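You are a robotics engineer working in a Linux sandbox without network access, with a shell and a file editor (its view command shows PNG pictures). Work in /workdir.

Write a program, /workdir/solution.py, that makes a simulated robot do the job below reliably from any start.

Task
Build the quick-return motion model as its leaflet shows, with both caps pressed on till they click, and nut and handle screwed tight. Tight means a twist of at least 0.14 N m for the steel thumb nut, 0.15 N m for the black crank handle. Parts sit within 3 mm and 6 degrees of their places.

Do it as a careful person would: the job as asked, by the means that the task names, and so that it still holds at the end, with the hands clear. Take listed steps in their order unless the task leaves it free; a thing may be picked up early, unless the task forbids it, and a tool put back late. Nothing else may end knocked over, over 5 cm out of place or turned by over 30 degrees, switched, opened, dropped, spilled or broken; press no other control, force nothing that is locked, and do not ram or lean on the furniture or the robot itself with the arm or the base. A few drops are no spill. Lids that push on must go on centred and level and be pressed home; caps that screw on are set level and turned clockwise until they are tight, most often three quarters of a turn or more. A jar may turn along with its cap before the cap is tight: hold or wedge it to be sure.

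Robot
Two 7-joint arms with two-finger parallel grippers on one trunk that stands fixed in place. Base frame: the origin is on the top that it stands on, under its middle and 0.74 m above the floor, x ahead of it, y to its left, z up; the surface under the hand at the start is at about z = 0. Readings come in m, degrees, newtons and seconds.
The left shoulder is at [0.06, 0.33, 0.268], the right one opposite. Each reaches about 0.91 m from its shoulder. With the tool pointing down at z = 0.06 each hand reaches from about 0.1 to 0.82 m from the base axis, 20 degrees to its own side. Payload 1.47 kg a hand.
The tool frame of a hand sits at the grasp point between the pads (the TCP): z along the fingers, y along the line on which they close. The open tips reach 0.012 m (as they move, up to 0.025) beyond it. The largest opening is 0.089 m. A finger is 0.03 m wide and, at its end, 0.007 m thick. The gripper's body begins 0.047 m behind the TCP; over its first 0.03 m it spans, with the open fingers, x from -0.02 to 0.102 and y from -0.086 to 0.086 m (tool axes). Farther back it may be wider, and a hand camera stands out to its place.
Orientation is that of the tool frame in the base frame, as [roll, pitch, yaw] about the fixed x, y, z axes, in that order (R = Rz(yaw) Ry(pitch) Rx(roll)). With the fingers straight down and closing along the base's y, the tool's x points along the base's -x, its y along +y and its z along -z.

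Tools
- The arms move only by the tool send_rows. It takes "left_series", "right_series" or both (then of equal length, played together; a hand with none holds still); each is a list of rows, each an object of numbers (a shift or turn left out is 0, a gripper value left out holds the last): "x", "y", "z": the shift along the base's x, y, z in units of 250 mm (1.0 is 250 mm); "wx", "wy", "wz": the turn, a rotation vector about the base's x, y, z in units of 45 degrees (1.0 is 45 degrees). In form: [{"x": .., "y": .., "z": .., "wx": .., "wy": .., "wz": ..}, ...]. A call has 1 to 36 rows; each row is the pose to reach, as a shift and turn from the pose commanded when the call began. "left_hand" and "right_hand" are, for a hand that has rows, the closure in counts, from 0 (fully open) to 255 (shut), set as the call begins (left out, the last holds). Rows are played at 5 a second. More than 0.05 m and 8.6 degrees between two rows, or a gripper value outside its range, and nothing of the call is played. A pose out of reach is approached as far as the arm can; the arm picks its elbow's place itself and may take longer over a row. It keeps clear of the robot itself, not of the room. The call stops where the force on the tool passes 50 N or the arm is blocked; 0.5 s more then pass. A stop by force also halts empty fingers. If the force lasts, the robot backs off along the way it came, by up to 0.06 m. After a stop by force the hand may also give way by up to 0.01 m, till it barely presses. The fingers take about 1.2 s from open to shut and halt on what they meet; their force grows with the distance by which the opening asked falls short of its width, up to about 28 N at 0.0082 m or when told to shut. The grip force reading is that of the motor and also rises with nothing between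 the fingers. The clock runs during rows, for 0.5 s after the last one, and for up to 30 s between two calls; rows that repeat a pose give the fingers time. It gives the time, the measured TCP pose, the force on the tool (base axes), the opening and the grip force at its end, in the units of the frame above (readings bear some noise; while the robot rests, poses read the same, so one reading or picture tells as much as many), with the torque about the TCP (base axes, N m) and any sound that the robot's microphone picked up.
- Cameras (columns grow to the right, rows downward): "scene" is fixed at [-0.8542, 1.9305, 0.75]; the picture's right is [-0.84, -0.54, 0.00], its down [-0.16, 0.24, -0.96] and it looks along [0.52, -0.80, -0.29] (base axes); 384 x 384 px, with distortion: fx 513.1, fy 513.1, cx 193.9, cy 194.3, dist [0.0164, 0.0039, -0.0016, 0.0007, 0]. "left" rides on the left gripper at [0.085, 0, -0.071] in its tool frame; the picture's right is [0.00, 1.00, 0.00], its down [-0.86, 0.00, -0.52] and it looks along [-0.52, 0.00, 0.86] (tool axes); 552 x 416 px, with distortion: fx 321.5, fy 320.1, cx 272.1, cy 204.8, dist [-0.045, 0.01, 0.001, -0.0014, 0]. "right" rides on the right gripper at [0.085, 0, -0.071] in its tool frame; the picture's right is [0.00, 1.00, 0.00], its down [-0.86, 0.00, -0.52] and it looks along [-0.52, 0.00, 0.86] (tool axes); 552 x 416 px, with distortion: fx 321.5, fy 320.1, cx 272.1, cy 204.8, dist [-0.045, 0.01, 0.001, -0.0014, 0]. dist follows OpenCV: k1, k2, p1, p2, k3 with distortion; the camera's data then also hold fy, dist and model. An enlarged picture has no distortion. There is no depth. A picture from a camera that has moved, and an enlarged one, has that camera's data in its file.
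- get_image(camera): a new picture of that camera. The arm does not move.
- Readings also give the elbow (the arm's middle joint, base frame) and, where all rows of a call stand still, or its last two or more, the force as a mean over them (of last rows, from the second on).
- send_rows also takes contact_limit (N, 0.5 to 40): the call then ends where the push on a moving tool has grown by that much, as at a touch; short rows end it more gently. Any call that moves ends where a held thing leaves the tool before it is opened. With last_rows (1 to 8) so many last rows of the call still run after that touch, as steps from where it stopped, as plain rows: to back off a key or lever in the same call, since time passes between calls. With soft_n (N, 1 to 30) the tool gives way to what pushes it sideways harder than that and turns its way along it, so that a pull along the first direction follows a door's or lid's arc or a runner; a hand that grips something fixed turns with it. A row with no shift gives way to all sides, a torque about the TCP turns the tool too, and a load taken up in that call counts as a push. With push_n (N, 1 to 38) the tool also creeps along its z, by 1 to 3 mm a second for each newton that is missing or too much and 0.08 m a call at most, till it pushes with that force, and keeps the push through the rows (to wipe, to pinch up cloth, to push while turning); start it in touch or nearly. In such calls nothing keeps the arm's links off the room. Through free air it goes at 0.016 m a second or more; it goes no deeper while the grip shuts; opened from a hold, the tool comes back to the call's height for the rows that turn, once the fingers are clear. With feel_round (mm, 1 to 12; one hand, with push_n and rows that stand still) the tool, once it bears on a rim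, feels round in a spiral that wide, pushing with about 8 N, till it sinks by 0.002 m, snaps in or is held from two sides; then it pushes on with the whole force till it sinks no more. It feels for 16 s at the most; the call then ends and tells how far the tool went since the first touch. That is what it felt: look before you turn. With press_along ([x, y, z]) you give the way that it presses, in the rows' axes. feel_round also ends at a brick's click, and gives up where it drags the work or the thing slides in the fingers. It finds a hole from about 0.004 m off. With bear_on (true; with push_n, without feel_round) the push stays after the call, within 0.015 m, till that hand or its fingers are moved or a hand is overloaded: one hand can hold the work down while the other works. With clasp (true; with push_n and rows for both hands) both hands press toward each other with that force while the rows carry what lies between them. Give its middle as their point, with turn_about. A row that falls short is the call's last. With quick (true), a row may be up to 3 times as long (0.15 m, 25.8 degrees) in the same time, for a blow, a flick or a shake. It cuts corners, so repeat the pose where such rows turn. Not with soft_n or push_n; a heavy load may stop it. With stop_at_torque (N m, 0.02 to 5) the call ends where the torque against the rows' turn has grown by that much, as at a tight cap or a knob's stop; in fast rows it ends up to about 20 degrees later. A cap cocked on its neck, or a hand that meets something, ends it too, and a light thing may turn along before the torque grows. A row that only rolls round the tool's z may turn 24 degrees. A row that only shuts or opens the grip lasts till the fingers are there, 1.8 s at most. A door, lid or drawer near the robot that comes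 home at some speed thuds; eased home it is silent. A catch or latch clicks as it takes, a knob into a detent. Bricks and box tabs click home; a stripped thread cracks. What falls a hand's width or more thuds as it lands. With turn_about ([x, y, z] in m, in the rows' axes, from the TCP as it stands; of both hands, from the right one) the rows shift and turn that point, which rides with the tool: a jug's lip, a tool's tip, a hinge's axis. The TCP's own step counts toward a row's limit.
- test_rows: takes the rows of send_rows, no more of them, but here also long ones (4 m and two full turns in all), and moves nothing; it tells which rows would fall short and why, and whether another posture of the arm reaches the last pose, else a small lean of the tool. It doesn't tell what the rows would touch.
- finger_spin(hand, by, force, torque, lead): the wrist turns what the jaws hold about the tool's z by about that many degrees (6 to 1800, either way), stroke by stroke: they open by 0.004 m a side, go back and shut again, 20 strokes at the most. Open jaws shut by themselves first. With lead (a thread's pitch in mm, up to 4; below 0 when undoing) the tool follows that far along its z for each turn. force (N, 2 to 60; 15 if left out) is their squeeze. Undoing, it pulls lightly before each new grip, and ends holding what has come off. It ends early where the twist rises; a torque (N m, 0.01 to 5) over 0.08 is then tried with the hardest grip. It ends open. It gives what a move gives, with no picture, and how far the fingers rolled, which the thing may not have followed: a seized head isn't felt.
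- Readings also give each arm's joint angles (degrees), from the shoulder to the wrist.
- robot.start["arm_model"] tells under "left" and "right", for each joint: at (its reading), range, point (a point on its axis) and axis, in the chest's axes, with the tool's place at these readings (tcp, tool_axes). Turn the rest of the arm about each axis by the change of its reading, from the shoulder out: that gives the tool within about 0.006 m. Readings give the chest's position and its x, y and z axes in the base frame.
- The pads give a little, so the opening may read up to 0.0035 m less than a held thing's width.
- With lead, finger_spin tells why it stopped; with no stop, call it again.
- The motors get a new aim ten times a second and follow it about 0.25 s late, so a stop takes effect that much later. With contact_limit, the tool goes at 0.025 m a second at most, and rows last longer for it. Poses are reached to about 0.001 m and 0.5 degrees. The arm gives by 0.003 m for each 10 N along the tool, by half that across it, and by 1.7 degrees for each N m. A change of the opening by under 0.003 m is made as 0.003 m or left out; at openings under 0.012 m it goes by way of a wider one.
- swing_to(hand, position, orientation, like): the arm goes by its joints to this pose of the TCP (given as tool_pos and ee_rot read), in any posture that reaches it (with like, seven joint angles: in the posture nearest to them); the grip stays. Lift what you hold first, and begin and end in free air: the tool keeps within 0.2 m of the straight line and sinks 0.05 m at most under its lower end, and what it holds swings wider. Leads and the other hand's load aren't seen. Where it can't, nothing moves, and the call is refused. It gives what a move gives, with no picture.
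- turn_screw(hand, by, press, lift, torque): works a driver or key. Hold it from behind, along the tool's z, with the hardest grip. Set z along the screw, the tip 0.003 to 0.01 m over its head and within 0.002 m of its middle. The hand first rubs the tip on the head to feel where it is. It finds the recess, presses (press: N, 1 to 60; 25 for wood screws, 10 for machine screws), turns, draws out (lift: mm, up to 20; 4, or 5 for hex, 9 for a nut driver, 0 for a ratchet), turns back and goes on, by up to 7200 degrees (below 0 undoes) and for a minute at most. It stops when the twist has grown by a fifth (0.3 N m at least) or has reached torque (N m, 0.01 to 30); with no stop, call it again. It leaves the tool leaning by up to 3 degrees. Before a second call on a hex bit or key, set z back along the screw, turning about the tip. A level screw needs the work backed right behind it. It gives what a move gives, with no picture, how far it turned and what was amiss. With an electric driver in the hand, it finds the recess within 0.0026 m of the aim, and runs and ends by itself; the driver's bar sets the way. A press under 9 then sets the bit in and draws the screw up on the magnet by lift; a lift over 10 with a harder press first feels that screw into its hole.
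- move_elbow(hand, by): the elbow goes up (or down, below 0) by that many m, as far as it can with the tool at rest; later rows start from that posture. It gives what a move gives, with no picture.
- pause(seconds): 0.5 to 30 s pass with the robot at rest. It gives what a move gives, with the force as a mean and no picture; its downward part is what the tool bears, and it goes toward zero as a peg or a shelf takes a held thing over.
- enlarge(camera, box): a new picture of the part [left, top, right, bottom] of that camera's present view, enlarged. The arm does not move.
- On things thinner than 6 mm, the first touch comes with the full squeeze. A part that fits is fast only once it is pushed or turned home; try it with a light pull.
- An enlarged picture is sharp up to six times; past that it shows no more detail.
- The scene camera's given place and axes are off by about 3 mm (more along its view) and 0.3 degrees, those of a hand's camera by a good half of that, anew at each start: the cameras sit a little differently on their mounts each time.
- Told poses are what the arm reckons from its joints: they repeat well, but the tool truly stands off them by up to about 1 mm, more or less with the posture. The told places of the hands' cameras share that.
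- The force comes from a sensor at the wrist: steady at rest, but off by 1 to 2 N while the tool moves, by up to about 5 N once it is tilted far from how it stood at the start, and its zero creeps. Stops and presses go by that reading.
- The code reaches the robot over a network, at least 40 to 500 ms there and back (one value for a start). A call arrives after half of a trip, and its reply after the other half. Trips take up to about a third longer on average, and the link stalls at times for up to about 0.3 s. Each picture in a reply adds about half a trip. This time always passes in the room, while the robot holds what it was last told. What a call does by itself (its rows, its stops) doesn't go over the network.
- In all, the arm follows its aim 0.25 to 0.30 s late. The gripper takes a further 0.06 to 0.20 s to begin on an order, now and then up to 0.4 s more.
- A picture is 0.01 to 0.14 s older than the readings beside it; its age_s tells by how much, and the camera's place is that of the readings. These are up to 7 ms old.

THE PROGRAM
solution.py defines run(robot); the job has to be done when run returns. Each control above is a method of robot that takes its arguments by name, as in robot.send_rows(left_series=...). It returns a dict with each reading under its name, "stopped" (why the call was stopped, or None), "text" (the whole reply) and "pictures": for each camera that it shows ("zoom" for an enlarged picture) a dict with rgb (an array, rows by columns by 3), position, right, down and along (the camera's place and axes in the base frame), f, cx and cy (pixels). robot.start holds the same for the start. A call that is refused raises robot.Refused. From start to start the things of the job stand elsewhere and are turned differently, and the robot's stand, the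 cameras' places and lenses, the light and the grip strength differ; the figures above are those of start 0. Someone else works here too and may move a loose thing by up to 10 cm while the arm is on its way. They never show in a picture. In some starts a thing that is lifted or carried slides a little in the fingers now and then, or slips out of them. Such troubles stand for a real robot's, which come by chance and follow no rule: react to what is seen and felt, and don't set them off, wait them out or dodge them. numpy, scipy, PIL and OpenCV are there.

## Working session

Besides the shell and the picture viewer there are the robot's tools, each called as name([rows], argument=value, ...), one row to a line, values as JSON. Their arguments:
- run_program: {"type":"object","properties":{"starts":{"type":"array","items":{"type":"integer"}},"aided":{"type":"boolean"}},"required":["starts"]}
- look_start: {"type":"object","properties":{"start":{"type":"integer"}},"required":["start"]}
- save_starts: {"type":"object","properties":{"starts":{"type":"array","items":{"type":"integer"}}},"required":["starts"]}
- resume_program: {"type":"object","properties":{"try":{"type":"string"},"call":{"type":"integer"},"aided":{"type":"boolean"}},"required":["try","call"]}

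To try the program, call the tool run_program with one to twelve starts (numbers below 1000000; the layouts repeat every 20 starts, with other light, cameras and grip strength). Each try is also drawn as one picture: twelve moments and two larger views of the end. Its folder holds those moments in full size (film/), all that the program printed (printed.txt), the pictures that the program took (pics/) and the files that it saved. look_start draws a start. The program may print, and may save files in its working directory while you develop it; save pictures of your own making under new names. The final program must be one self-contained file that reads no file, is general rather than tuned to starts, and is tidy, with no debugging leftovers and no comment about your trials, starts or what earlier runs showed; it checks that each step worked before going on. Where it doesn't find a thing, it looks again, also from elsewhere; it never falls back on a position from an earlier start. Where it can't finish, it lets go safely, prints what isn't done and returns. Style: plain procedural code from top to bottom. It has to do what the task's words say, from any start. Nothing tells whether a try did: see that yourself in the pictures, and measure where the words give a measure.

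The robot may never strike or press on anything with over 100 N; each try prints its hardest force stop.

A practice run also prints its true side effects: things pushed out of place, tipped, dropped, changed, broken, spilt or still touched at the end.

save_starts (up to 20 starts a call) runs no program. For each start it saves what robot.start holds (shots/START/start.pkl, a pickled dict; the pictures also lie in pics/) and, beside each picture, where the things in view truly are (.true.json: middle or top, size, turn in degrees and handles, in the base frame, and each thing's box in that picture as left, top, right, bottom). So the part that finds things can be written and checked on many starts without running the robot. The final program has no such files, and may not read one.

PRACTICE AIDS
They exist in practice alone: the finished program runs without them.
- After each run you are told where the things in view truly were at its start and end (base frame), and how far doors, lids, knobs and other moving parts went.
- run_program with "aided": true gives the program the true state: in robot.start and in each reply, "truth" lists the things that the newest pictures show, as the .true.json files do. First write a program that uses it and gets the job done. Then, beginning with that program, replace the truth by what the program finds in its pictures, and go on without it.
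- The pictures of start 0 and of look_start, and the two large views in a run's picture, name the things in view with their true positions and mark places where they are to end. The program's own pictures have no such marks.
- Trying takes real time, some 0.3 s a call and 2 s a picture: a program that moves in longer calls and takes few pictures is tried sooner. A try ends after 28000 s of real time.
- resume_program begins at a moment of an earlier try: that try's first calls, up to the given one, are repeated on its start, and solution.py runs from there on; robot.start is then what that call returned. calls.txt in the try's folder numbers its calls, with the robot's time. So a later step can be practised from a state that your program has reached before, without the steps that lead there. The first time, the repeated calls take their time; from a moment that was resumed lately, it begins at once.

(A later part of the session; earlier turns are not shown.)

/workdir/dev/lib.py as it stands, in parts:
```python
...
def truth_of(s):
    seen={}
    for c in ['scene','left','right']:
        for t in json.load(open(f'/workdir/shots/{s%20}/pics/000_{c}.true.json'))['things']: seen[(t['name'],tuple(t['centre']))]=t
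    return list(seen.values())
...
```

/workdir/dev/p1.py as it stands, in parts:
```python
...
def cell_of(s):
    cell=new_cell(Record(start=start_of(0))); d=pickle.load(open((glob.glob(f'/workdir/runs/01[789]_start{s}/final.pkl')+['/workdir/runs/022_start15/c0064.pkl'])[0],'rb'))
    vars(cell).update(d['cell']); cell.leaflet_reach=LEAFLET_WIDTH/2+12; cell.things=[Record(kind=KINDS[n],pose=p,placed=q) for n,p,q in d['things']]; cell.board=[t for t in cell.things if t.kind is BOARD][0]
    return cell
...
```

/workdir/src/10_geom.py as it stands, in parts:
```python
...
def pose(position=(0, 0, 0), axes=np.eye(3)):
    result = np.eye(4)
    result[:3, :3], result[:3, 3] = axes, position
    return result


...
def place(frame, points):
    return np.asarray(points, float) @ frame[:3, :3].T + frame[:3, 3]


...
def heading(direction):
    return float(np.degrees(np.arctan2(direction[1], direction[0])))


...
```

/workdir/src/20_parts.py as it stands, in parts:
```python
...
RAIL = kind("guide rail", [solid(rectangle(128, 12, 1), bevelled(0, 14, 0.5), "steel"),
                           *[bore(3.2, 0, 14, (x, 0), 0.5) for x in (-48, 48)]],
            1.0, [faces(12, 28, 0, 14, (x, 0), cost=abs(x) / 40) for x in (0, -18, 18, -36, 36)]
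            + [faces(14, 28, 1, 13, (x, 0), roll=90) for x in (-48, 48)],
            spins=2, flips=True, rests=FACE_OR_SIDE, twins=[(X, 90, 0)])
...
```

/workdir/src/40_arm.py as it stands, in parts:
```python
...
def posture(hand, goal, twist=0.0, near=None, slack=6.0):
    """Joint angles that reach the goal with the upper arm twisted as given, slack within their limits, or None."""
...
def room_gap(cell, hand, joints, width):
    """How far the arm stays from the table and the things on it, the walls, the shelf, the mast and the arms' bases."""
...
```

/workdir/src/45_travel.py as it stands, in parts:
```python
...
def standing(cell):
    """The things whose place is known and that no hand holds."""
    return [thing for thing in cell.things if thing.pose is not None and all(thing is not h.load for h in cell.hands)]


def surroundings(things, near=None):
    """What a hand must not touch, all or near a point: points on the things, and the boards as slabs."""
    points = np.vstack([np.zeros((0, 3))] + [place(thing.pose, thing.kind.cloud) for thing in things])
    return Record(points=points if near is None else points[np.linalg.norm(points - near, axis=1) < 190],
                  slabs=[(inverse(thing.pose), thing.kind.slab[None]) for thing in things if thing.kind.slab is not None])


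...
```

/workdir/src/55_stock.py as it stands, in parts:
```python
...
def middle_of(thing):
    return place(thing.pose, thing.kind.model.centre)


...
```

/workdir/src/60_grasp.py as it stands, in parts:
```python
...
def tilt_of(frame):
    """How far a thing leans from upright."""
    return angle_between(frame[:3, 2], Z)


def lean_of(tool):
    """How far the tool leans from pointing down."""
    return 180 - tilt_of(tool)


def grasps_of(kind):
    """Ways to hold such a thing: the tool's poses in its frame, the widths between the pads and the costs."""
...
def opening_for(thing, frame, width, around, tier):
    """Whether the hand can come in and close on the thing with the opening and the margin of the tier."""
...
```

View /workdir/shots/14/pics/000_scene.png

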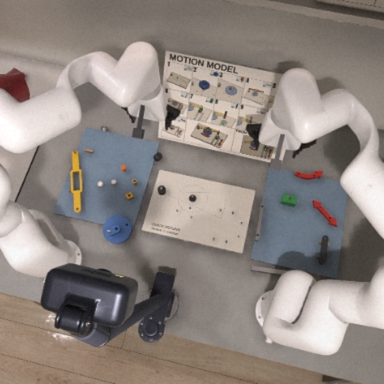

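```bash
cd /workdir; ls -d runs/*_start14 runs/*_start34 runs/*_start1 runs/*_start21 2>/dev/null; cat /tmp/m3 | cut -c1-400; grep -l "would meet the other arm" runs/*/log.txt | head -20; grep -h "would meet the other arm" runs/03*/log.txt | cut -c1-330 | head
```

```text
runs/002_start1
runs/007_start1
runs/013_start21
runs/014_start34
runs/017_start1
runs/019_start14
runs/028_start1
runs/029_start1
runs/030_start1
runs/032_start1
runs/033_start1
runs/034_start1
runs/036_start42/log.txt
runs/036_start48/log.txt
 587 1038    . send_rows {'contact_limit': 5} |  {'right hand out of reach, approached as far as the arm can': 'row 1 (row 1: the arm would meet the other arm; short by 0.004 m and 0.0 degrees)'} at [225.4 356.4  80.6] F [-0.4, -0.1, -0.7] M [0.03, -0.08, 0.02] w 39.3 rot [-179.7, -0.1, 75.3] 
 588 1039    . send_rows {'contact_limit': 5} |  {'right hand out of reach, approached as far as the arm can': 'row 3 (row 3: the arm would meet the other arm; short by 0.004 m and 0.0 degrees)'} at [225.4 356.4  80.6] F [-0.5, 0.1, -0.7] M [0.01, -0.09, 0.02] w 39.3 rot [-179.7, -0.1, 75.3] 
 603 1070    . send_rows {'contact_limit': 5} |  {'right hand out of reach, approached as far as the arm can': 'row 1 (row 1: the arm would meet the other arm; short by 0.003 m and 0.0 degrees)'} at [226.6 356.6  80.5] F [-0.6, 0.1, -0.8] M [0.02, -0.09, 0.01] w 38.9 rot [-180.0, 0.1, 74.4] 
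 604 1072    . send_rows {'contact_limit': 5} |  {'right hand out of reach, approached as far as the arm can': 'row 8 (row 8: the arm would meet the other arm; short by 0.004 m and 0.0 degrees)'} at [226.8 356.5  74.4] F [-0.8, 0.1, -0.8] M [0.01, -0.13, 0.01] w 38.9 rot [-180.0, 0.1, 74.4] 
 619 1103    . send_rows {'contact_limit': 5} |  {'right hand out of reach, approached as far as the arm can': 'row 1 (row 1: the arm would meet the other arm; short by 0.003 m and 0.0 degrees)'} at [225.9 355.8  79.6] F [-0.9, 0.0, -0.8] M [0.04, -0.14, 0.01] w 39.3 rot [180.0, 0.0, 75.8] 
 620 1104    . send_rows {'contact_limit': 5} |  {'right hand out of reach, approached as far as the arm can': 'row 3 (row 3: the arm would meet the other arm; short by 0.004 m and 0.0 degrees)'} at [225.9 355.8  79.5] F [-0.8, 0.1, -1.0] M [0.02, -0.13, 0.01] w 39.3 rot [180.0, 0.0, 75.8] 
 631 1130    . send_rows {'contact_limit': 8} |  {'right hand out of reach, approached as far as the arm can': 'row 9 (row 9: the arm would meet the other arm; short by 0.005 m and 0.0 degrees)'} at [225.5 356.2  85.2] F [-0.9, -0.3, -0.6] M [0.08, -0.15, 0.03] w 88.4 rot [-179.9, 0.0, 75.5] 
 634 1134    . send_rows {'contact_limit': 8} |  {'right hand out of reach, approached as far as the arm can': 'row 2 (row 2: the arm would meet the other arm; short by 0.005 m and 0.0 degrees)'} at [225.5 356.2  85.4] F [-1.0, -0.1, -1.0] M [0.04, -0.17, 0.03] w 39.6 rot [-179.9, 0.0, 75.5] 
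 649 1165    . send_rows {'contact_limit': 5} |  {'right hand out of reach, approached as far as the arm can': 'row 2 (row 2: the arm would meet the other arm; short by 0.007 m and 0.0 degrees)'} at [226.2 355.6  79.2] F [-0.8, 0.0, -0.8] M [0.02, -0.14, 0.01] w 39.6 rot [-179.8, -0.1, 72.9] 
 650 1166    . send_rows {'contact_limit': 5} |  {'right hand out of reach, approached as far as the arm can': 'row 3 (row 3: the arm would meet the other arm; short by 0.004 m and 0.0 degrees)'} at [226.2 355.6  79.2] F [-0.9, 0.0, -1.0] M [0.02, -0.16, 0.01] w 39.6 rot [-179.8, -0.1, 72.9] 
```

```bash
cd /workdir; cat > dev/q5.py <<'E'
__name__='x'; exec(open('/workdir/dev/p1.py').read())
cell=cell_of(14); k=RAIL
th=[t for t in cell.things if t.kind is k and tilt_of(t.pose)>50][0]
print([t for t in truth_of(14) if 'rail' in t['name']])
others=[o for o in standing(cell) if o is not th]; around=surroundings(others,middle_of(th)); F,W,C=grasps_of(k); T=th.pose@F
num=np.flatnonzero((T[:,2,2]<-0.35)&(np.abs(T[:,2,1])<0.72)); ok=[i for i in num if opening_for(th,F[i],W[i],around,2)]
seen=set()
for i in sorted(ok,key=lambda i:lean_of(T[i])):
    key=(round(lean_of(T[i])),round(heading(T[i][:3,0])),W[i],round(T[i][1,3]/20))
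    if key in seen: continue
    seen.add(key)
    r=[]
    for h in cell.hands:
        qs=[posture(h,T[i],tw) for tw in (0,35,-35,70,-70)]
        r.append([None if q is None else round(room_gap(cell,h,q,W[i]+7)) for q in qs])
    print(key,T[i][:3,3].round(),place(T[i],(0,0,-247)).round(),r)
print(cell.hands[1].limits)
E
python3 dev/q5.py; grep -n "rail\|RAIL" runs/019_start14/log.txt | head; cat /tmp/m3
```

```text
[{'name': 'guide rail', 'centre': [0.174, -0.296, 0.006], 'size': [0.012, 0.128, 0.014], 'yaw': -138.0, 'tilt': 90, 'foot_top_z': [0.0, 0.012]}, {'name': 'guide rail', 'centre': [0.318, -0.23, 0.015], 'size': [0.012, 0.128, 0.014], 'yaw': 92.0, 'tilt': 0, 'foot_top_z': [0.008, 0.022], 'box': [248, -13, 265, 72]}]
(0, -85, np.int64(14), -12) [ 170. -248.   32.] [ 170. -249.  279.] [[-17, -17, -44, -17, -99], [None, None, None, None, None]]
(0, -85, np.int64(14), -13) [ 171. -253.   30.] [ 171. -254.  277.] [[-17, -17, -47, -17, -102], [None, None, None, None, None]]
(0, 95, np.int64(14), -12) [ 170. -248.   32.] [ 170. -249.  279.] [[None, -17, -44, -17, -99], [None, None, None, None, None]]
(0, 95, np.int64(14), -13) [ 171. -253.   30.] [ 171. -254.  277.] [[None, -17, -47, -17, -102], [None, None, None, None, None]]
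(15, -85, np.int64(14), -17) [ 178. -336.   30.] [ 173. -274.  269.] [[-29, -24, -60, -24, -91], [None, None, None, None, None]]
(15, 95, np.int64(14), -17) [ 178. -336.   30.] [ 173. -274.  269.] [[None, -24, -60, -24, -91], [None, None, None, None, None]]
(15, -85, np.int64(14), -12) [ 170. -241.   31.] [ 164. -178.  270.] [[11, 11, -46, 11, -91], [None, None, None, None, None]]
(15, -85, np.int64(14), -13) [ 170. -250.   31.] [ 165. -188.  270.] [[5, 5, -47, 5, -97], [None, None, None, None, None]]
(15, 95, np.int64(14), -12) [ 170. -241.   31.] [ 164. -178.  270.] [[None, 11, -46, 11, -91], [None, None, None, None, None]]
(15, 95, np.int64(14), -13) [ 170. -250.   31.] [ 165. -188.  270.] [[None, 5, -47, 5, -97], [None, None, None, None, None]]
[[-175.  175.]
 [-116.  118.]
 [-175.  175.]
 [  -3.  181.]
 [-175.  175.]
 [ -95.  178.]
 [-175.  175.]]
10:  87  105  inspect guide rail True [ 318.4 -229.3   14.5] s0.64 err [ 0.4  0.7 -0.5] tilt 0/0 cpu 1.8
11:  93  114  inspect guide rail True [ 174.3 -295.3    5. ] s0.58 err [ 0.3  0.7 -1. ] tilt 90/90 cpu 1.8
```

```bash
cd /workdir; cat >> dev/q5.py <<'E'
h=cell.hands[1]; rng=np.random.default_rng(0)
seen=set()
for i in sorted(ok,key=lambda i:lean_of(T[i])):
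    key=(round(lean_of(T[i])),round(heading(T[i][:3,0])),W[i],round(T[i][1,3]/40))
    if key in seen: continue
    seen.add(key); res=[]
    for n in range(150):
        q=posture(h,T[i],near=rng.uniform(h.limits[:,0],h.limits[:,1]),slack=0)
        if q is not None: res.append((round(room_gap(cell,h,q,W[i]+7)),q.round()))
    res.sort(key=lambda r:-r[0]); print(key,len(res),res[:2])
E
python3 dev/q5.py | tail -8; cat /tmp/m3; ps aux | grep mock.py | head -2
```

```text
 [ -95.  178.]
 [-175.  175.]]
(0, -85, np.int64(14), -6) 16 [(22, array([-74.,  19., 127., 169., 145., -27.,  -8.])), (22, array([109., -21., -54., 170., 142., -28.,  -4.]))]
(0, 95, np.int64(14), -6) 14 [(22, array([ -54.,   42.,  114.,  175.,  118.,  -43., -155.])), (22, array([ 138.,  -86.,  -84.,  179.,   96.,  -86., -138.]))]
(15, -85, np.int64(14), -8) 12 [(3, array([122., -32., -73., 178., 118., -47.,  17.])), (3, array([-79.,  11., 126., 173., 139., -30.,  -8.]))]
(15, 95, np.int64(14), -8) 24 [(3, array([-13.,  -7.,  50., 169., 162., -24., 138.])), (3, array([ 34.,  -5.,   7., 170., 153., -26., 151.]))]
(15, -85, np.int64(14), -6) 18 [(40, array([-142.,   -5., -156.,  158.,  160.,  -31.,  -14.])), (40, array([ -54.,  -15.,  106.,  157., -172.,  -30.,  -52.]))]
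(15, 95, np.int64(14), -6) 21 [(40, array([ 71.,   5., -11., 157., 166., -30., 159.])), (40, array([ 25.,   6.,  39., 158., 158., -32., 169.]))]
agent    31745  0.0  0.0   7696  3296 ?        S    09:32   0:00 timeout 250 python3 dev/mock.py 18 19
```

```bash
cd /workdir; cat src/45_travel.py; sleep 100; cat /tmp/m3
```

```text
# ---------------------------------------------------------------- getting about

ASIDE = ((0, 110, 70), (90, 60, 110), (40, 240, 140))
PARKING = ((400, 340, 320), (350, 500, 320), (220, 620, 320), (330, 340, 440), (60, 700, 330), (470, 400, 420))


def standing(cell):
    """The things whose place is known and that no hand holds."""
    return [thing for thing in cell.things if thing.pose is not None and all(thing is not h.load for h in cell.hands)]


def surroundings(things, near=None):
    """What a hand must not touch, all or near a point: points on the things, and the boards as slabs."""
    points = np.vstack([np.zeros((0, 3))] + [place(thing.pose, thing.kind.cloud) for thing in things])
    return Record(points=points if near is None else points[np.linalg.norm(points - near, axis=1) < 190],
                  slabs=[(inverse(thing.pose), thing.kind.slab[None]) for thing in things if thing.kind.slab is not None])


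def boxes_gap(around, frame, boxes):
    """How far boxes in the frame stay from the table and the surroundings; 10 stands for more."""
    corners = place(frame, box_corners(boxes).reshape(-1, 3))
    gap = min([10.0, corners[:, 2].min()] + [box_gaps(slab, place(back, corners)).min() for back, slab in around.slabs])
    points = place(inverse(frame), around.points[around.points[:, 2] > corners[:, 2].min() - gap])
    for group in (boxes[:6], boxes[6:]):
        if gap > 0 and len(group):
            near = points[((points > group[:, 0].min(0) - gap) & (points < group[:, 1].max(0) + gap)).all(1)]
            gap = min(gap, box_gaps(group, near).min(initial=gap))
    return gap


def hand_gap(around, tool, width, margin=0.0):
    """How far the hand stays from the surroundings when it is grown sideways by the margin."""
    return boxes_gap(around, tool, hand_boxes(round(width)) + np.array([[-margin, -margin, 0], [margin, margin, 0]]))


def is_free(around, hand, tool, margin):
    """Whether the hand and what it holds keep the margin from the surroundings."""
    if hand.load is not None:
        frame, kind = tool @ hand.in_hand, hand.load.kind
        lowest = place(frame, kind.cloud[::10])[:, 2].min()
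        points = place(inverse(frame), around.points[around.points[:, 2] > lowest - margin])
        if lowest < BOARD_TOP + margin or inside(kind.model.bodies, points, 2.9).any():
            return False
    return hand_gap(around, tool, hand.width) > margin


def steps_between(first, last):
    count = 2 + int(np.abs((last - first) * (1, 1, 1, 1, 0.5, 0.5, 0.5)).max() / 3)
    return np.linspace(first, last, count + 1)[1:]


def way_is_clear(cell, hand, around, first, last):
    """Whether the arm can go by its joints from one posture to the other, past the other arm if that has to stay."""
    other, top = other_hand(cell, hand), around.points[:, 2].max(initial=60) + 20
    margin = min(4.0, room_gap(cell, hand, hand.joints, hand.width) - 1)
    for joints in steps_between(first, last):
        tool = arm_chain(hand, joints)[0]
        if room_gap(cell, hand, joints, hand.width) < margin or \
                (other.bearing and arms_gap(hand, joints, other, other.joints) < APART / 2) or \
                (hand_points(hand, tool, hand.width)[:, 2].min() < top and not is_free(around, hand, tool, 3)):
            return False
    return True


def detours(hand, tool, joints):
    """Stops above the pose and toward the arm's own side, in the same posture, as lists of (tool pose, joint angles)."""
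    lowest = hand_points(hand, tool, hand.width)[:, 2].min()
    shifts = [(level - lowest) * Z for level in (110, 200, 290) if level > lowest + 10]
    vias = [shifted(tool, shift) for shift in shifts + [(x, y * hand.outward, z) for x, y, z in ASIDE]]
    stops = [(via, posture(hand, via, near=joints)) for via in vias]
    return [[]] + [[stop] for stop in stops if stop[1] is not None]


def routes(cell, hand, goal, joints):
    """Clear ways to the goal, the most direct first, as lists of (tool pose, joint angles)."""
    around = surroundings(standing(cell))

    @functools.cache
    def is_clear(first, last):
        return way_is_clear(cell, hand, around, np.array(first), np.array(last))

    def ways():
        yield []
        leaves, comes = detours(hand, hand.tool, hand.joints), detours(hand, goal, joints)
        for i, k in sorted(itertools.product(range(len(leaves)), range(len(comes))), key=sum)[1:]:
            yield leaves[i] + comes[k]
        for (x, y, z), yaw in itertools.product(((370, 150, 260), (380, 300, 380)), (0, 70, -70)):
            station = pose((x, y * hand.outward, z), pointing_down(yaw))
            for leave, come in itertools.product(leaves[:3], comes[:3]):
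                yield leave + [(station, posture(hand, station))] + come

    for vias in ways():
        postures = [hand.joints] + [angles for _, angles in vias] + [joints]
        if all(angles is not None for angles in postures) and \
                all(is_clear(tuple(a), tuple(b)) for a, b in zip(postures, postures[1:])):
            yield vias + [(goal, joints)]


def postures_along(hand, way):
    stops = [hand.joints] + [joints for _, joints in way]
    return [joints for a, b in zip(stops, stops[1:]) for joints in steps_between(a, b)[::-2]]


def parking_poses(hand):
    return [pose((x, y * hand.outward, z), pointing_down(heading((x - 60, (y - 330) * hand.outward)))) for x, y, z in PARKING]


def make_room(cell, hand, postures):
    """Parks the other arm if it is in the way of these postures; tells whether they are free."""
    other = other_hand(cell, hand)

    def gap(other_joints):
        return min(arms_gap(hand, joints, other, other_joints) for joints in postures)

    if other.bearing or gap(other.joints) > 25:
        return True
    stops = [(goal, reach(cell, other, goal, other.width, margin=20)) for goal in parking_poses(other)]
    stops = [(min(gap(joints), 70), goal, joints) for goal, joints in stops if joints is not None]
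    for room, goal, joints in sorted(stops, key=lambda stop: -stop[0]):
        for way in itertools.islice(routes(cell, other, goal, joints), 12 * (room > 25)):
            if min(arms_gap(other, angles, hand, hand.joints) for angles in postures_along(other, way)) > \
                    min(15, arms_gap(other, other.joints, hand, hand.joints) - 3) and follow(cell, other, way):
                return True
    return False


def follow(cell, hand, way):
    """Swings the arm from stop to stop; a short leg that it won't swing is gone gently in a straight line."""
    for goal, joints in way:
        try:
            stopped = swing(cell, hand, goal, joints)["stopped"]
        except cell.robot.Refused:
            stopped = (not is_close(hand, goal) or np.abs(joints - hand.joints)[:4].max() > 40
                       or move(cell, hand, goal, 5, contact_limit=8)["stopped"])
        if stopped:
            return False
    return np.linalg.norm(hand.tool[:3, 3] - way[-1][0][:3, 3]) < 5


def travel(cell, hand, goal, final=None, width=None):
    """Takes the tool to the goal through free air; tells whether it got there. A posture that fails is shunned.

    The posture suits the final pose, if one is given, to which the tool is to go on with that width of opening.
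    """
    final, stops = (goal, []) if final is None else (final, [(goal, hand.width)])
    for _ in range(3):
        joints, began = reach(cell, hand, final, width or hand.width, stops=stops), hand.joints
        if joints is None:
            break
        for way in itertools.islice(routes(cell, hand, goal, posture(hand, goal, near=joints)), 6):
            if make_room(cell, hand, postures_along(hand, way)) and follow(cell, hand, way):
                return True
            if np.abs(hand.joints - began).max() > 1:
                break
        hand.shunned.append(joints)
    return False
```

```bash
cd /workdir; sleep 20; cat /tmp/m3; V=1 timeout 120 python3 dev/mock.py 18 2>&1 | cut -c1-300 | tail -3
```

```text
| whe l2.9p15 | pin l0.5 | arm l3.6+11 | blo l2.8 | rai l2.0
| whe l2.9p15 | pin l0.5 | arm l3.6+11 | blo l2.8 | rai l2.0 | rai r1.8
| whe l2.9p15 | pin l0.5 | arm l3.6+11 | blo l2.8 | rai l2.0 | rai r1.8 | ram r1.0
```

```bash
cd /workdir; cat > dev/q6.py <<'E'
import sys,signal,traceback
src=open('/workdir/dev/mock.py').read()
n=[0]
def h(sig,fr):
    n[0]+=1
    st=traceback.extract_stack(fr); print(n[0],' > '.join(f.name for f in st if f.name not in('<module>','<lambda>','_','<genexpr>'))[:200], ' '.join(G.get('OUT',[])[-8:]),flush=True)
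    if n[0]>11: sys.exit()
signal.signal(signal.SIGALRM,h); signal.setitimer(signal.ITIMER_REAL,20,6)
G={}; exec(src,G)
E
python3 dev/q6.py 18; sed -n 235,429p src/70_job.py
```

```text
1 fit_part > next_move > install > check_seated > views_of_seat > two_views > travel > make_room > routes > is_clear > way_is_clear > room_gap > box_gaps > _amax | rai l2.0 | rai r1.8 | ram r1.0 | lin r1.5p15
2 fit_part > next_move > install > check_seated > views_of_seat > two_views > travel > make_room > routes > is_clear > way_is_clear > room_gap > box_gaps | rai l2.0 | rai r1.8 | ram r1.0 | lin r1.5p15
3 fit_part > next_move > install > check_seated > views_of_seat > two_views > travel > make_room > routes > is_clear > way_is_clear > room_gap | rai l2.0 | rai r1.8 | ram r1.0 | lin r1.5p15
4 fit_part > next_move > install > check_seated > views_of_seat > two_views > travel > make_room > arms_gap > arm_balls > arm_chain > turn > eye | rai l2.0 | rai r1.8 | ram r1.0 | lin r1.5p15
5 fit_part > next_move > install > check_seated > views_of_seat > two_views > travel > make_room > routes > is_clear > way_is_clear > room_gap > box_gaps > _amin | rai l2.0 | rai r1.8 | ram r1.0 | lin r1.5p15
6 fit_part > next_move > install > check_seated > views_of_seat > two_views > travel > make_room > routes > is_clear > way_is_clear > arm_chain > _einsum_dispatcher | rai l2.0 | rai r1.8 | ram r1.0 | lin r1.5p15
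7 fit_part > next_move > install > check_seated > views_of_seat > two_views > travel > make_room > arms_gap > vstack | rai l2.0 | rai r1.8 | ram r1.0 | lin r1.5p15
8 fit_part > next_move > install > check_seated > views_of_seat > two_views > routes > is_clear > way_is_clear > room_gap | rai l2.0 | rai r1.8 | ram r1.0 | lin r1.5p15
9 fit_part > next_move > install > check_seated > views_of_seat > two_views > travel > make_room > routes > is_clear > way_is_clear > room_gap l2.0 | rai r1.8 | ram r1.0 | lin r1.5p15 [Tr arm7]
10 fit_part > next_move > install > check_seated > views_of_seat > two_views > travel > make_room > arms_gap > arm_balls > arm_chain > einsum l2.0 | rai r1.8 | ram r1.0 | lin r1.5p15 [Tr arm7]
11 fit_part > next_move > install > check_seated > views_of_seat > two_views > travel > make_room > routes > is_clear > way_is_clear > room_gap > arm_balls > arm_chain l2.0 | rai r1.8 | ram r1.0 | lin r1.5p15 [Tr arm7]
12 fit_part > next_move > install > check_seated > views_of_seat > two_views > travel > make_room > routes > is_clear > way_is_clear > room_gap > norm l2.0 | rai r1.8 | ram r1.0 | lin r1.5p15 [Tr arm7]
    if angle is None or not travel(cell, helper, bearing_pose(cell, angle, HOVER), bearing_pose(cell, angle, 0), 1):
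        return False
    if not refit_assembly(cell, [], [look(cell, helper, place(cell.board.pose, [(*PIVOT, 40)]), 50, 3.5)]):
        find_board_again(cell)
        return False
    set_fingers(cell, helper, 0)
    helper.bearing = True
    if not adjust(cell, helper, bearing_pose(cell, angle, 30)):
        return False
    advance(cell, helper, bearing_pose(cell, angle, -2), -Z, 14, 8)
    for force in (8, 15, 22, 27, 31, 34):
        if force <= seat.hold_down:
            bear_down(cell, helper, force)
    return abs(helper.tool[2, 3] - bearing_pose(cell, angle, 0)[2, 3]) < 3 and helper.force[2] > seat.hold_down - 8


def press_on(cell, hand, seat):
    """Presses on the top of a cap with the finger tips till it clicks; tells whether it did."""
    top = pose(place(seat.pose, (0, 0, 13)) + finger_tip(0) * Z, pointing_down(heading(hand.tool[:3, 0])))
    move(cell, hand, shifted(hand.tool, 28 * Z), 5)
    set_fingers(cell, hand, 0)
    if adjust(cell, hand, shifted(top, 10 * Z)):
        hand.bearing = True
        advance(cell, hand, shifted(top, -2 * Z), -Z, 14, 4)
        for force in (8, 12, 16, 20, 24, 28, 31, 34, 37):
            if "snap" not in cell.heard:
                bear_down(cell, hand, force)
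    return "snap" in cell.heard


def screw_on(cell, hand, level):
    """Turns the held nut or handle down to about the level of the tool; tells whether it got tight."""
    release(hand)
    for _ in range(6):
        reply = take_readings(cell, cell.robot.finger_spin(hand=hand.name, by=1800, force=25, torque=TIGHT, lead=PITCH))
        if reply["stopped"] or hand.tool[2, 3] < level - 3:
            return "torque" in str(reply["stopped"])
    return False


def true_pose(cell, thing, frame, views):
    """The pose of a part on the model that the views bear out best, from the given one upward, and its merit."""
    model = thing.kind.model
    others = [(other.kind.model, other.pose) for other in standing(cell) if other.placed and other is not thing]
    guesses = [shifted(frame, rise * Z) for rise in (0, 4, 8, 13)]
    if model.radius > 30:
        guesses += [turned_about(frame, place(frame, (end, *model.centre[1:])), turn(frame[:3, 1], side * 450 / model.radius))
                    for end, side in zip(model.bounds[:, 0], (-0.5, 0.5))]
    guesses += [frame @ pose(x * X) for x in (-7, -3.5, 3.5, 7) if thing.kind is RAM]
    fits = [refine(model, guess, views, (2, 1, 0.5, 0.3), others, belief(guess, (2, 2, 2), (2, 2, 3))) for guess in guesses]
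    merits = [support(model, fit, views, others).edges - 0.03 * (number > 0) for number, fit in enumerate(fits)]
    return fits[np.argmax(merits)], max(merits)


def check_seated(cell, hand, thing, seat):
    """Looks whether the part sits on its seat, and notes where it is; one that felt tight has the benefit of the doubt."""
    kind = thing.kind
    views = views_of_seat(cell, hand, shifted(hand.tool, -45 * Z), place(seat.pose, kind.cloud[::len(kind.cloud) // 9]), 8)
    thing.pose, merit = true_pose(cell, thing, seat.pose, views) if len(views) == 2 else (seat.pose, 0)
    if merit < 0.3:
        thing.pose = seat.pose
        return kind in FASTENERS
    if not sits_on(seat, thing, 2.8):
        return False
    frame = nearest_place(seat, thing.pose)
    others = [(other.kind.model, other.pose) for other in standing(cell) if other.placed]
    thing.pose = refine(kind.model, frame, views, (2, 1, 0.5, 0.3), others, belief(frame, (1.5, 1.5, 0.1), (0.1, 0.1, 2)))
    return True


def attach(cell, hand, number):
    """Puts the held part on, makes it fast and lets go; gives its seat, or None if it didn't go on."""
    kind, aim = hand.load.kind, line_up(cell, hand, number)
    if aim is None:
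        return None
    seat, tool = aim
    cell.heard = ""
    if not slide_on(cell, hand, seat, tool) and "snap" not in cell.heard:
        cell.misses += 1
        move(cell, hand, shifted(hand.tool, (seat.depth + 20) * Z), 4)
        measure_load(cell, hand)
        return None
    seat.fast = kind not in (NUT, HANDLE) or screw_on(cell, hand, tool[2, 3])
    let_go(cell, hand, hand.grip_width + seat.release)
    if kind is CAP:
        seat.fast = press_on(cell, hand, seat)
    lift_off(cell, hand)
    return seat


def install(cell, hand, number):
    """Fits the held part, with the other hand's help where it is needed, and notes whether it sits as it should."""
    thing, helper = hand.load, other_hand(cell, hand)
    seat = seat_of(cell, thing.kind, number)
    seat = attach(cell, hand, number) if not seat.hold_down or steady_arm(cell, hand, seat) else None
    if helper.bearing:
        lift_off(cell, helper)
    if seat is not None and seat.fast:
        thing.pose = seat.pose
        thing.placed = thing.kind is CAP or check_seated(cell, hand, thing, seat)


def fetch(cell, thing, seat):
    """Finds the part and picks it up, or shifts it if it can't be picked up; tells whether there is still hope."""
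    if not locate(cell, thing):
        return False
    kind, frame = thing.kind, nearest_place(seat, thing.pose)
    if kind not in FASTENERS and sits_on(seat, thing, 2.2):
        thing.pose, thing.placed = frame, True
        return True
    plan = plan_pick(cell, thing, seat)
    if plan is None:
        return shove(cell, thing)
    if not grip(cell, thing, plan):
        plan.hand.fumbles += 1
        return True
    if kind in (NUT, HANDLE) and same_pose(kind, thing.pose, frame, 7, 15):
        take_readings(cell, cell.robot.finger_spin(hand=plan.hand.name, by=-1800, force=40, lead=-PITCH))
    lift(cell, plan.hand)
    return True


def next_move(cell, thing, number):
    """Does what the part's state calls for; tells whether there is still hope of fitting it."""
    hand, seat = holder_of(cell, thing), seat_of(cell, thing.kind, number)
    busy = next((arm for arm in cell.hands if arm.load not in (None, thing)), None)
    if busy is not None:
        put_down(cell, busy)
    elif hand is None:
        return fetch(cell, thing, seat)
    elif seating_now(cell, hand, seat) is not None:
        install(cell, hand, number)
    elif abs(hand.in_hand[1, 2]) < 0.5 or not hand_over(cell, hand, seat):
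        put_down(cell, hand)
    return True


STEPS = ((WHEEL, 0), (PIN, 0), (ARM, 0), (BLOCK, 0), (RAIL, 0), (RAIL, 1), (RAM, 0), (LINK, 0), (CAP, 0), (CAP, 1),
         (HANDLE, 0), (NUT, 0), (DOUBLE_ARROW, 0), (CURVED_ARROW, 0))


def open_steps(cell):
    """The steps of the leaflet that are still to do, in its order."""
    return [(kind, number) for kind, number in STEPS if len(placed(cell, kind)) <= number]


def fit_part(cell, kind, number):
    """Fetches a part of the kind and fits it, trying again after a mishap; tells whether the work can go on."""
    thing = min((thing for thing in cell.things if thing.kind is kind and not thing.placed),
                key=lambda thing: thing.pose is None)
    cell.misses, cell.spots = 0, []
    for hand in cell.hands:
        hand.fumbles = 0
    for attempt in range(24):
        for hand in cell.hands if attempt % 6 == 0 else ():
            hand.shunned.clear()
        try:
            if not next_move(cell, thing, number):
                break
        except Slip as slip:
            clear_after_slip(cell, *slip.args)
        except cell.robot.Refused:
            continue
        if (kind, number) not in open_steps(cell)[:1]:
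            cell.latest = thing if thing.placed else None
            return True
    return False


def clear_away(cell):
    """Puts down what a hand still holds, and takes both hands back from the work."""
    for hand in sorted(cell.hands, key=lambda hand: not hand.bearing):
        hand.shunned.clear()
        with contextlib.suppress(Slip, cell.robot.Refused):
            if hand.bearing:
                lift_off(cell, hand)
            for _ in range(4):
                if hand.load is not None:
                    put_down(cell, hand)
            for goal in parking_poses(hand):
                if travel(cell, hand, goal):
                    break


def run(robot):
    cell = new_cell(robot)
    if take_stock(cell):
        for _ in range(len(STEPS) + 6):
            if not open_steps(cell) or not fit_part(cell, *open_steps(cell)[0]):
                break
    clear_away(cell)
    if open_steps(cell):
        print("Not fitted:", ", ".join(kind.name for kind, _ in open_steps(cell)))
    else:
        print("The model is built: both caps clicked, and the nut and the handle are tight.")
```

```bash
cd /workdir; grep -h "^18" /tmp/m8.txt /tmp/m*.txt | cut -c1-330 | sort -u | head -3; cat src/50_look.py | sed -n 55,122p; sed -n 80,234p src/70_job.py
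```

```text
def enlargement(cell, hand, low, high):
    picture = cell.robot.enlarge(camera=hand.name, box=[*map(float, low), *map(float, high)])["pictures"]["zoom"]
    return make_view(picture["rgb"], camera_of(hand, hand.tool), picture["f"], (picture["cx"], picture["cy"]))


def whole_view(hand, tool):
    return make_view(np.zeros((416, 552), np.uint8), camera_of(hand, tool), hand.focal, hand.centre)


def joined(tiles):
    """Enlargements of one camera's view as one picture, with their exposures matched."""
    first, extent = tiles[0], np.round(tiles[0].centre - tiles[-1].centre).astype(int) + tiles[0].rgb.shape[1::-1]
    total, weight = np.zeros((*extent[::-1], 3), np.float32), np.zeros(extent[::-1], np.float32)
    for tile in tiles:
        ratio = first.focal / tile.focal
        shift = np.c_[ratio * np.eye(2), first.centre - ratio * tile.centre]
        fade = cv2.distanceTransform(np.pad(np.ones(tile.rgb.shape[:2], np.uint8), 1), cv2.DIST_L1, 3)[1:-1, 1:-1]
        rgb = cv2.warpAffine(tile.rgb.astype(np.float32), shift, extent.tolist(), flags=cv2.INTER_CUBIC,
                             borderMode=cv2.BORDER_REPLICATE)
        fade = cv2.warpAffine(np.minimum(fade, 20), shift, extent.tolist())
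        both = (fade > 2) & (weight > 2)
        if both.any():
            rgb *= np.median(total[both][:, 1] / weight[both] / (rgb[both][:, 1] + 0.5))
        total += rgb * fade[..., None]
        weight += fade
    rgb = total / np.maximum(weight, 1e-3)[..., None]
    return make_view(rgb * 128 / np.median(rgb[..., 1]), first.camera, first.focal, first.centre, np.uint8(weight > 0))


def photograph(cell, hand, points, margin, detail):
    """A picture of the points and a margin round them, with at least so many pixels to the millimetre."""
    pixels, depth = project(whole_view(hand, hand.tool), points)
    rim = margin * hand.focal / depth[:, None]
    low, high = np.clip((pixels - rim).min(0), 0, PICTURE - 20), np.clip((pixels + rim).max(0), 20, PICTURE)
    share = np.clip(min(((high - low) / PICTURE).max(), hand.focal / depth.mean() / detail), 1 / 6, 1)
    size, lap = PICTURE * share, 24 * share
    counts = np.maximum(np.ceil((high - low - lap) / (size - lap) - 0.12), 1).astype(int)
    span = np.minimum(counts * (size - lap) + lap, PICTURE)
    low = np.clip((low + high - span) / 2, 0, PICTURE - span)
    spots = [np.linspace(first, first + extent, count) for first, extent, count in zip(low, span - size, counts)]
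    view = joined([enlargement(cell, hand, corner, corner + size) for corner in np.array(list(itertools.product(*spots)))])
    view.rgb, view.distance = np.float16(view.rgb / hand.tint), depth.mean()
    view.free = cv2.erode(view.free, np.ones((7, 7)), borderValue=0)
    return view


def look(cell, hand, points, margin, detail):
    """A picture of points on the table."""
    view = photograph(cell, hand, points, margin, detail)
    blank_out_robot(cell, hand, view)
    return view


def calibrate(hand, view):
    """Learns from a picture of the table and the open fingers how the camera sits and what tint it has."""
    fingers, nominal = finger_model(OPEN), hand.mount
    own = make_view(view.rgb, nominal, view.focal, view.centre, view.free)
    seen = refine(fingers, FINGER_FRAME, [own], (6, 4, 2, 1), prior=belief(FINGER_FRAME, (5, 5, 5), (0.1, 0.1, 0.1)))
    seen = refine(fingers, seen, [own], (0.5, 0.3, 0.2), prior=belief(FINGER_FRAME, (3, 3, 3), (0.5, 0.5, 0.5)))
    hand.mount = FINGER_FRAME @ inverse(seen) @ nominal
    colours = view.rgb[:len(view.rgb) * 3 // 5:8, ::8].reshape(-1, 3).astype(float) + 5
    warmth = colours[:, 0] / colours[:, 2]
    grey = colours[(warmth > np.percentile(warmth, 55)) & (warmth < np.percentile(warmth, 90))]
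    hand.tint = np.median(grey / grey[:, 1:2], axis=0) / (1.02, 1.0, 0.97)
    view.rgb, view.camera, hand.calibrated = np.float16(view.rgb / hand.tint), camera_of(hand, hand.tool), True


def fit_built(thing, frame, views, others):
    """The merit and the pose of a part of the model that stood at the frame, and may have slid or turned as it is free to."""
    model, best = thing.kind.model, (-1, frame)
    spreads = ((2, 2, 1), (0.15, 0.15, 0.5)) if thing.kind is BOARD else ((1, 1, 0.7), (0.4, 0.4, 1.5))
    for step in (0, -1, 1, -2, 2, -3, 3, -4, 4)[:1 if thing.kind is BOARD else None]:
        guess = frame @ (pose(3 * step * X) if thing.kind is RAM else pose(axes=turn(Z, step * 100 / model.radius)))
        fit = refine(model, guess, views, (2, 1, 0.5, 0.3), others, belief(guess, *spreads))
        best = max(best, (support(model, fit, views, others).edges - 0.04 * (step != 0), fit), key=lambda pair: pair[0])
        if best[0] > 0.6:
            break
    return best


def refit_assembly(cell, bases, views):
    """Fits the motion board and the given parts on it to the views; tells whether they are as expected.

    If the part that was fitted last is amiss, its step is opened again.
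    """
    built = [thing for thing in standing(cell) if thing.placed or thing is cell.board]

    def fit_all(shift):
        poses, merits = {thing: shifted(thing.pose, shift) for thing in built}, []
        for thing in [cell.board] + bases:
            others = [(other.kind.model, poses[other]) for other in built if other is not thing and other.placed]
            merit, frame = fit_built(thing, poses[thing], views, others)
            change = frame @ inverse(poses[thing])
            poses.update({other: change @ poses[other] for other in (built if thing is cell.board else [thing])})
            merits.append(merit)
        return merits[1:] or merits, poses

    merits, poses = fit_all(np.zeros(3))
    if np.mean(merits) < 0.45:
        merits, poses = max([(merits, poses)] + [fit_all(shift) for shift in (3 * X, -3 * X, 3 * Y, -3 * Y)],
                            key=lambda fit: np.mean(fit[0]))
    if min(merits) > 0.28:
        for thing, frame in poses.items():
            thing.pose = frame
    elif len(bases) > 1 and bases[-1] is cell.latest and merits[0] > 0.45:
        cell.latest.placed = False
    return min(merits) > 0.28


def views_of_seat(cell, hand, tool, marks, margin):
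    """Two pictures of the marks from poses near the given one of the tool."""
    ahead, options = unit(tool[:3, 0] * (1, 1, 0)), []
    points = (marks[:, None] + 6 * np.array([X, -X, Y, -Y, Z / 2, -Z])).reshape(-1, 3)
    for x, y, z in itertools.product(range(-75, 76, 25), (0, -25, 25, -45, 45, -70, 70), (20, 45, 75)):
        stop = shifted(tool, x * ahead + y * np.cross(Z, ahead) + z * Z)
        options.append((1.5 * share_in_view(hand, stop, points) - np.linalg.norm((x, y, z)) / 300, hand, stop))
    return two_views(cell, options, marks, margin, 4.5)


def find_board_again(cell):
    x, y = cell.board.pose[:2, 3]
    for spots in ([(x + 50, y - 90, 0), (x + 50, y + 90, 0)], [(380, cell.middle + y, 20) for y in (-250, 0, 250)]):
        if find_board(cell, overviews(cell, spots)):
            return True
    return False


# ---------------------------------------------------------------- fitting the parts

FASTENERS, TIGHT, PITCH = (CAP, NUT, HANDLE), 0.22, 1.0


def seating_now(cell, hand, seat):
    """The way to seat the part as it is held, with more leeway than when the grasp was chosen."""
    seat = Record(**{**vars(seat), "short": seat.short + 2, "lean": seat.lean + 6})
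    return seating(hand, hand.load.kind, hand.in_hand, hand.grip_width, seat,
                   surroundings(standing(cell), seat.pose[:3, 3]), reach_checker(cell))


def canted(seat, tool):
    return turned_about(tool, seat.pose[:3, 3], seat.cant)


def line_up(cell, hand, number):
    """Brings the held part to just above its seat; gives the seat and the tool's pose at it, or None."""
    def tool_at_seat():
        return seat.pose @ way.alike @ inverse(hand.in_hand)

    kind = hand.load.kind
    seat = seat_of(cell, kind, number)
    way = seating_now(cell, hand, seat)
    if way is None:
        return None
    views = views_of_seat(cell, hand, shifted(tool_at_seat(), seat.depth * Z), seat.marks, 24)
    if len(views) < 2:
        return None
    if not refit_assembly(cell, seat.bases, views):
        find_board_again(cell)
        return None
    seat = seat_of(cell, kind, number)
    above = seat.entry + (seat.depth + 5) * Z
    if not travel(cell, hand, shifted(tool_at_seat(), above + 10 * Z), tool_at_seat()):
        return None
    measure_load(cell, hand)
    way = seating_now(cell, hand, seat)
    if way is None:
        return None
    tool, seat.short = tool_at_seat(), way.short
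    if turn_size(tool[:3, :3] @ hand.tool[:3, :3].T) > 3 and not travel(cell, hand, shifted(tool, above + 10 * Z), tool):
        return None
    return (seat, tool) if adjust(cell, hand, shifted(canted(seat, tool), above)) else None


def wiggle(cell, hand, angle):
    """Turns the held part a little about its axis and back, pressing it lightly down."""
    axes, middle = hand.tool[:3, :3], place(hand.tool @ hand.in_hand, (0, 0, 0))
    move(cell, hand, turned_about(hand.tool, middle, turn(Z, angle)), 1, push_n=3, press_along=[0, 0, -1],
         stop_at_torque=0.08)
    move(cell, hand, turned_about(hand.tool, middle, axes @ hand.tool[:3, :3].T), 1, rest=8, push_n=4,
         press_along=[0, 0, -1])


def set_in(cell, hand, seat, tool):
    """Starts a part that has two things to join: it enters the one that can move, and draws it into line with the other."""
    if advance(cell, hand, shifted(canted(seat, tool), seat.entry + 13 * Z), -Z, 20, 6) > 2:
        return False
    adjust(cell, hand, shifted(canted(seat, tool), 13 * Z))
    if hand.load.kind is LINK:
        if advance(cell, hand, shifted(canted(seat, tool), 8 * Z), -Z, 20, 6) > 1.5:
            return False
        adjust(cell, hand, shifted(tool, 8 * Z))
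    return True


def slide_on(cell, hand, seat, tool):
    """Lowers the held part onto its seat, feeling for it if it catches; tells whether it went on.

    The pins that take the link and the caps give way to feeling, so for them a fresh look is tried first.
    """
    def height():
        return hand.tool[2, 3] - tool[2, 3] - seat.short - seat.proud

    kind = hand.load.kind
    if (kind is LINK or np.linalg.norm(seat.entry) > 0.4) and not set_in(cell, hand, seat, tool):
        return False
    advance(cell, hand, shifted(tool, (seat.short - 2) * Z), -Z, 30, 5)
    for _ in range(2):
        if height() > 2:
            press(cell, hand, 10, 10)
        if height() > 3 and (kind not in (LINK, CAP) or cell.misses > 1):
            press(cell, hand, 10, 1, feel_round=3)
    for angle in (8, -8) if kind is BLOCK else ():
        if -0.5 < height() < 4:
            wiggle(cell, hand, angle)
    return height() < 2.5


def steady_arm(cell, hand, seat):
    """Has the other hand bear on the slotted arm beside its pivot, so that it can't tip when its far end is pressed."""
    helper, way = other_hand(cell, hand), seating_now(cell, hand, seat)
    joints = reach(cell, hand, seat.pose @ way.alike @ inverse(hand.in_hand), hand.width, spare=SPARE)
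    angle = None if joints is None else steadying(hand, joints, helper, bearing_postures(cell, helper))
```

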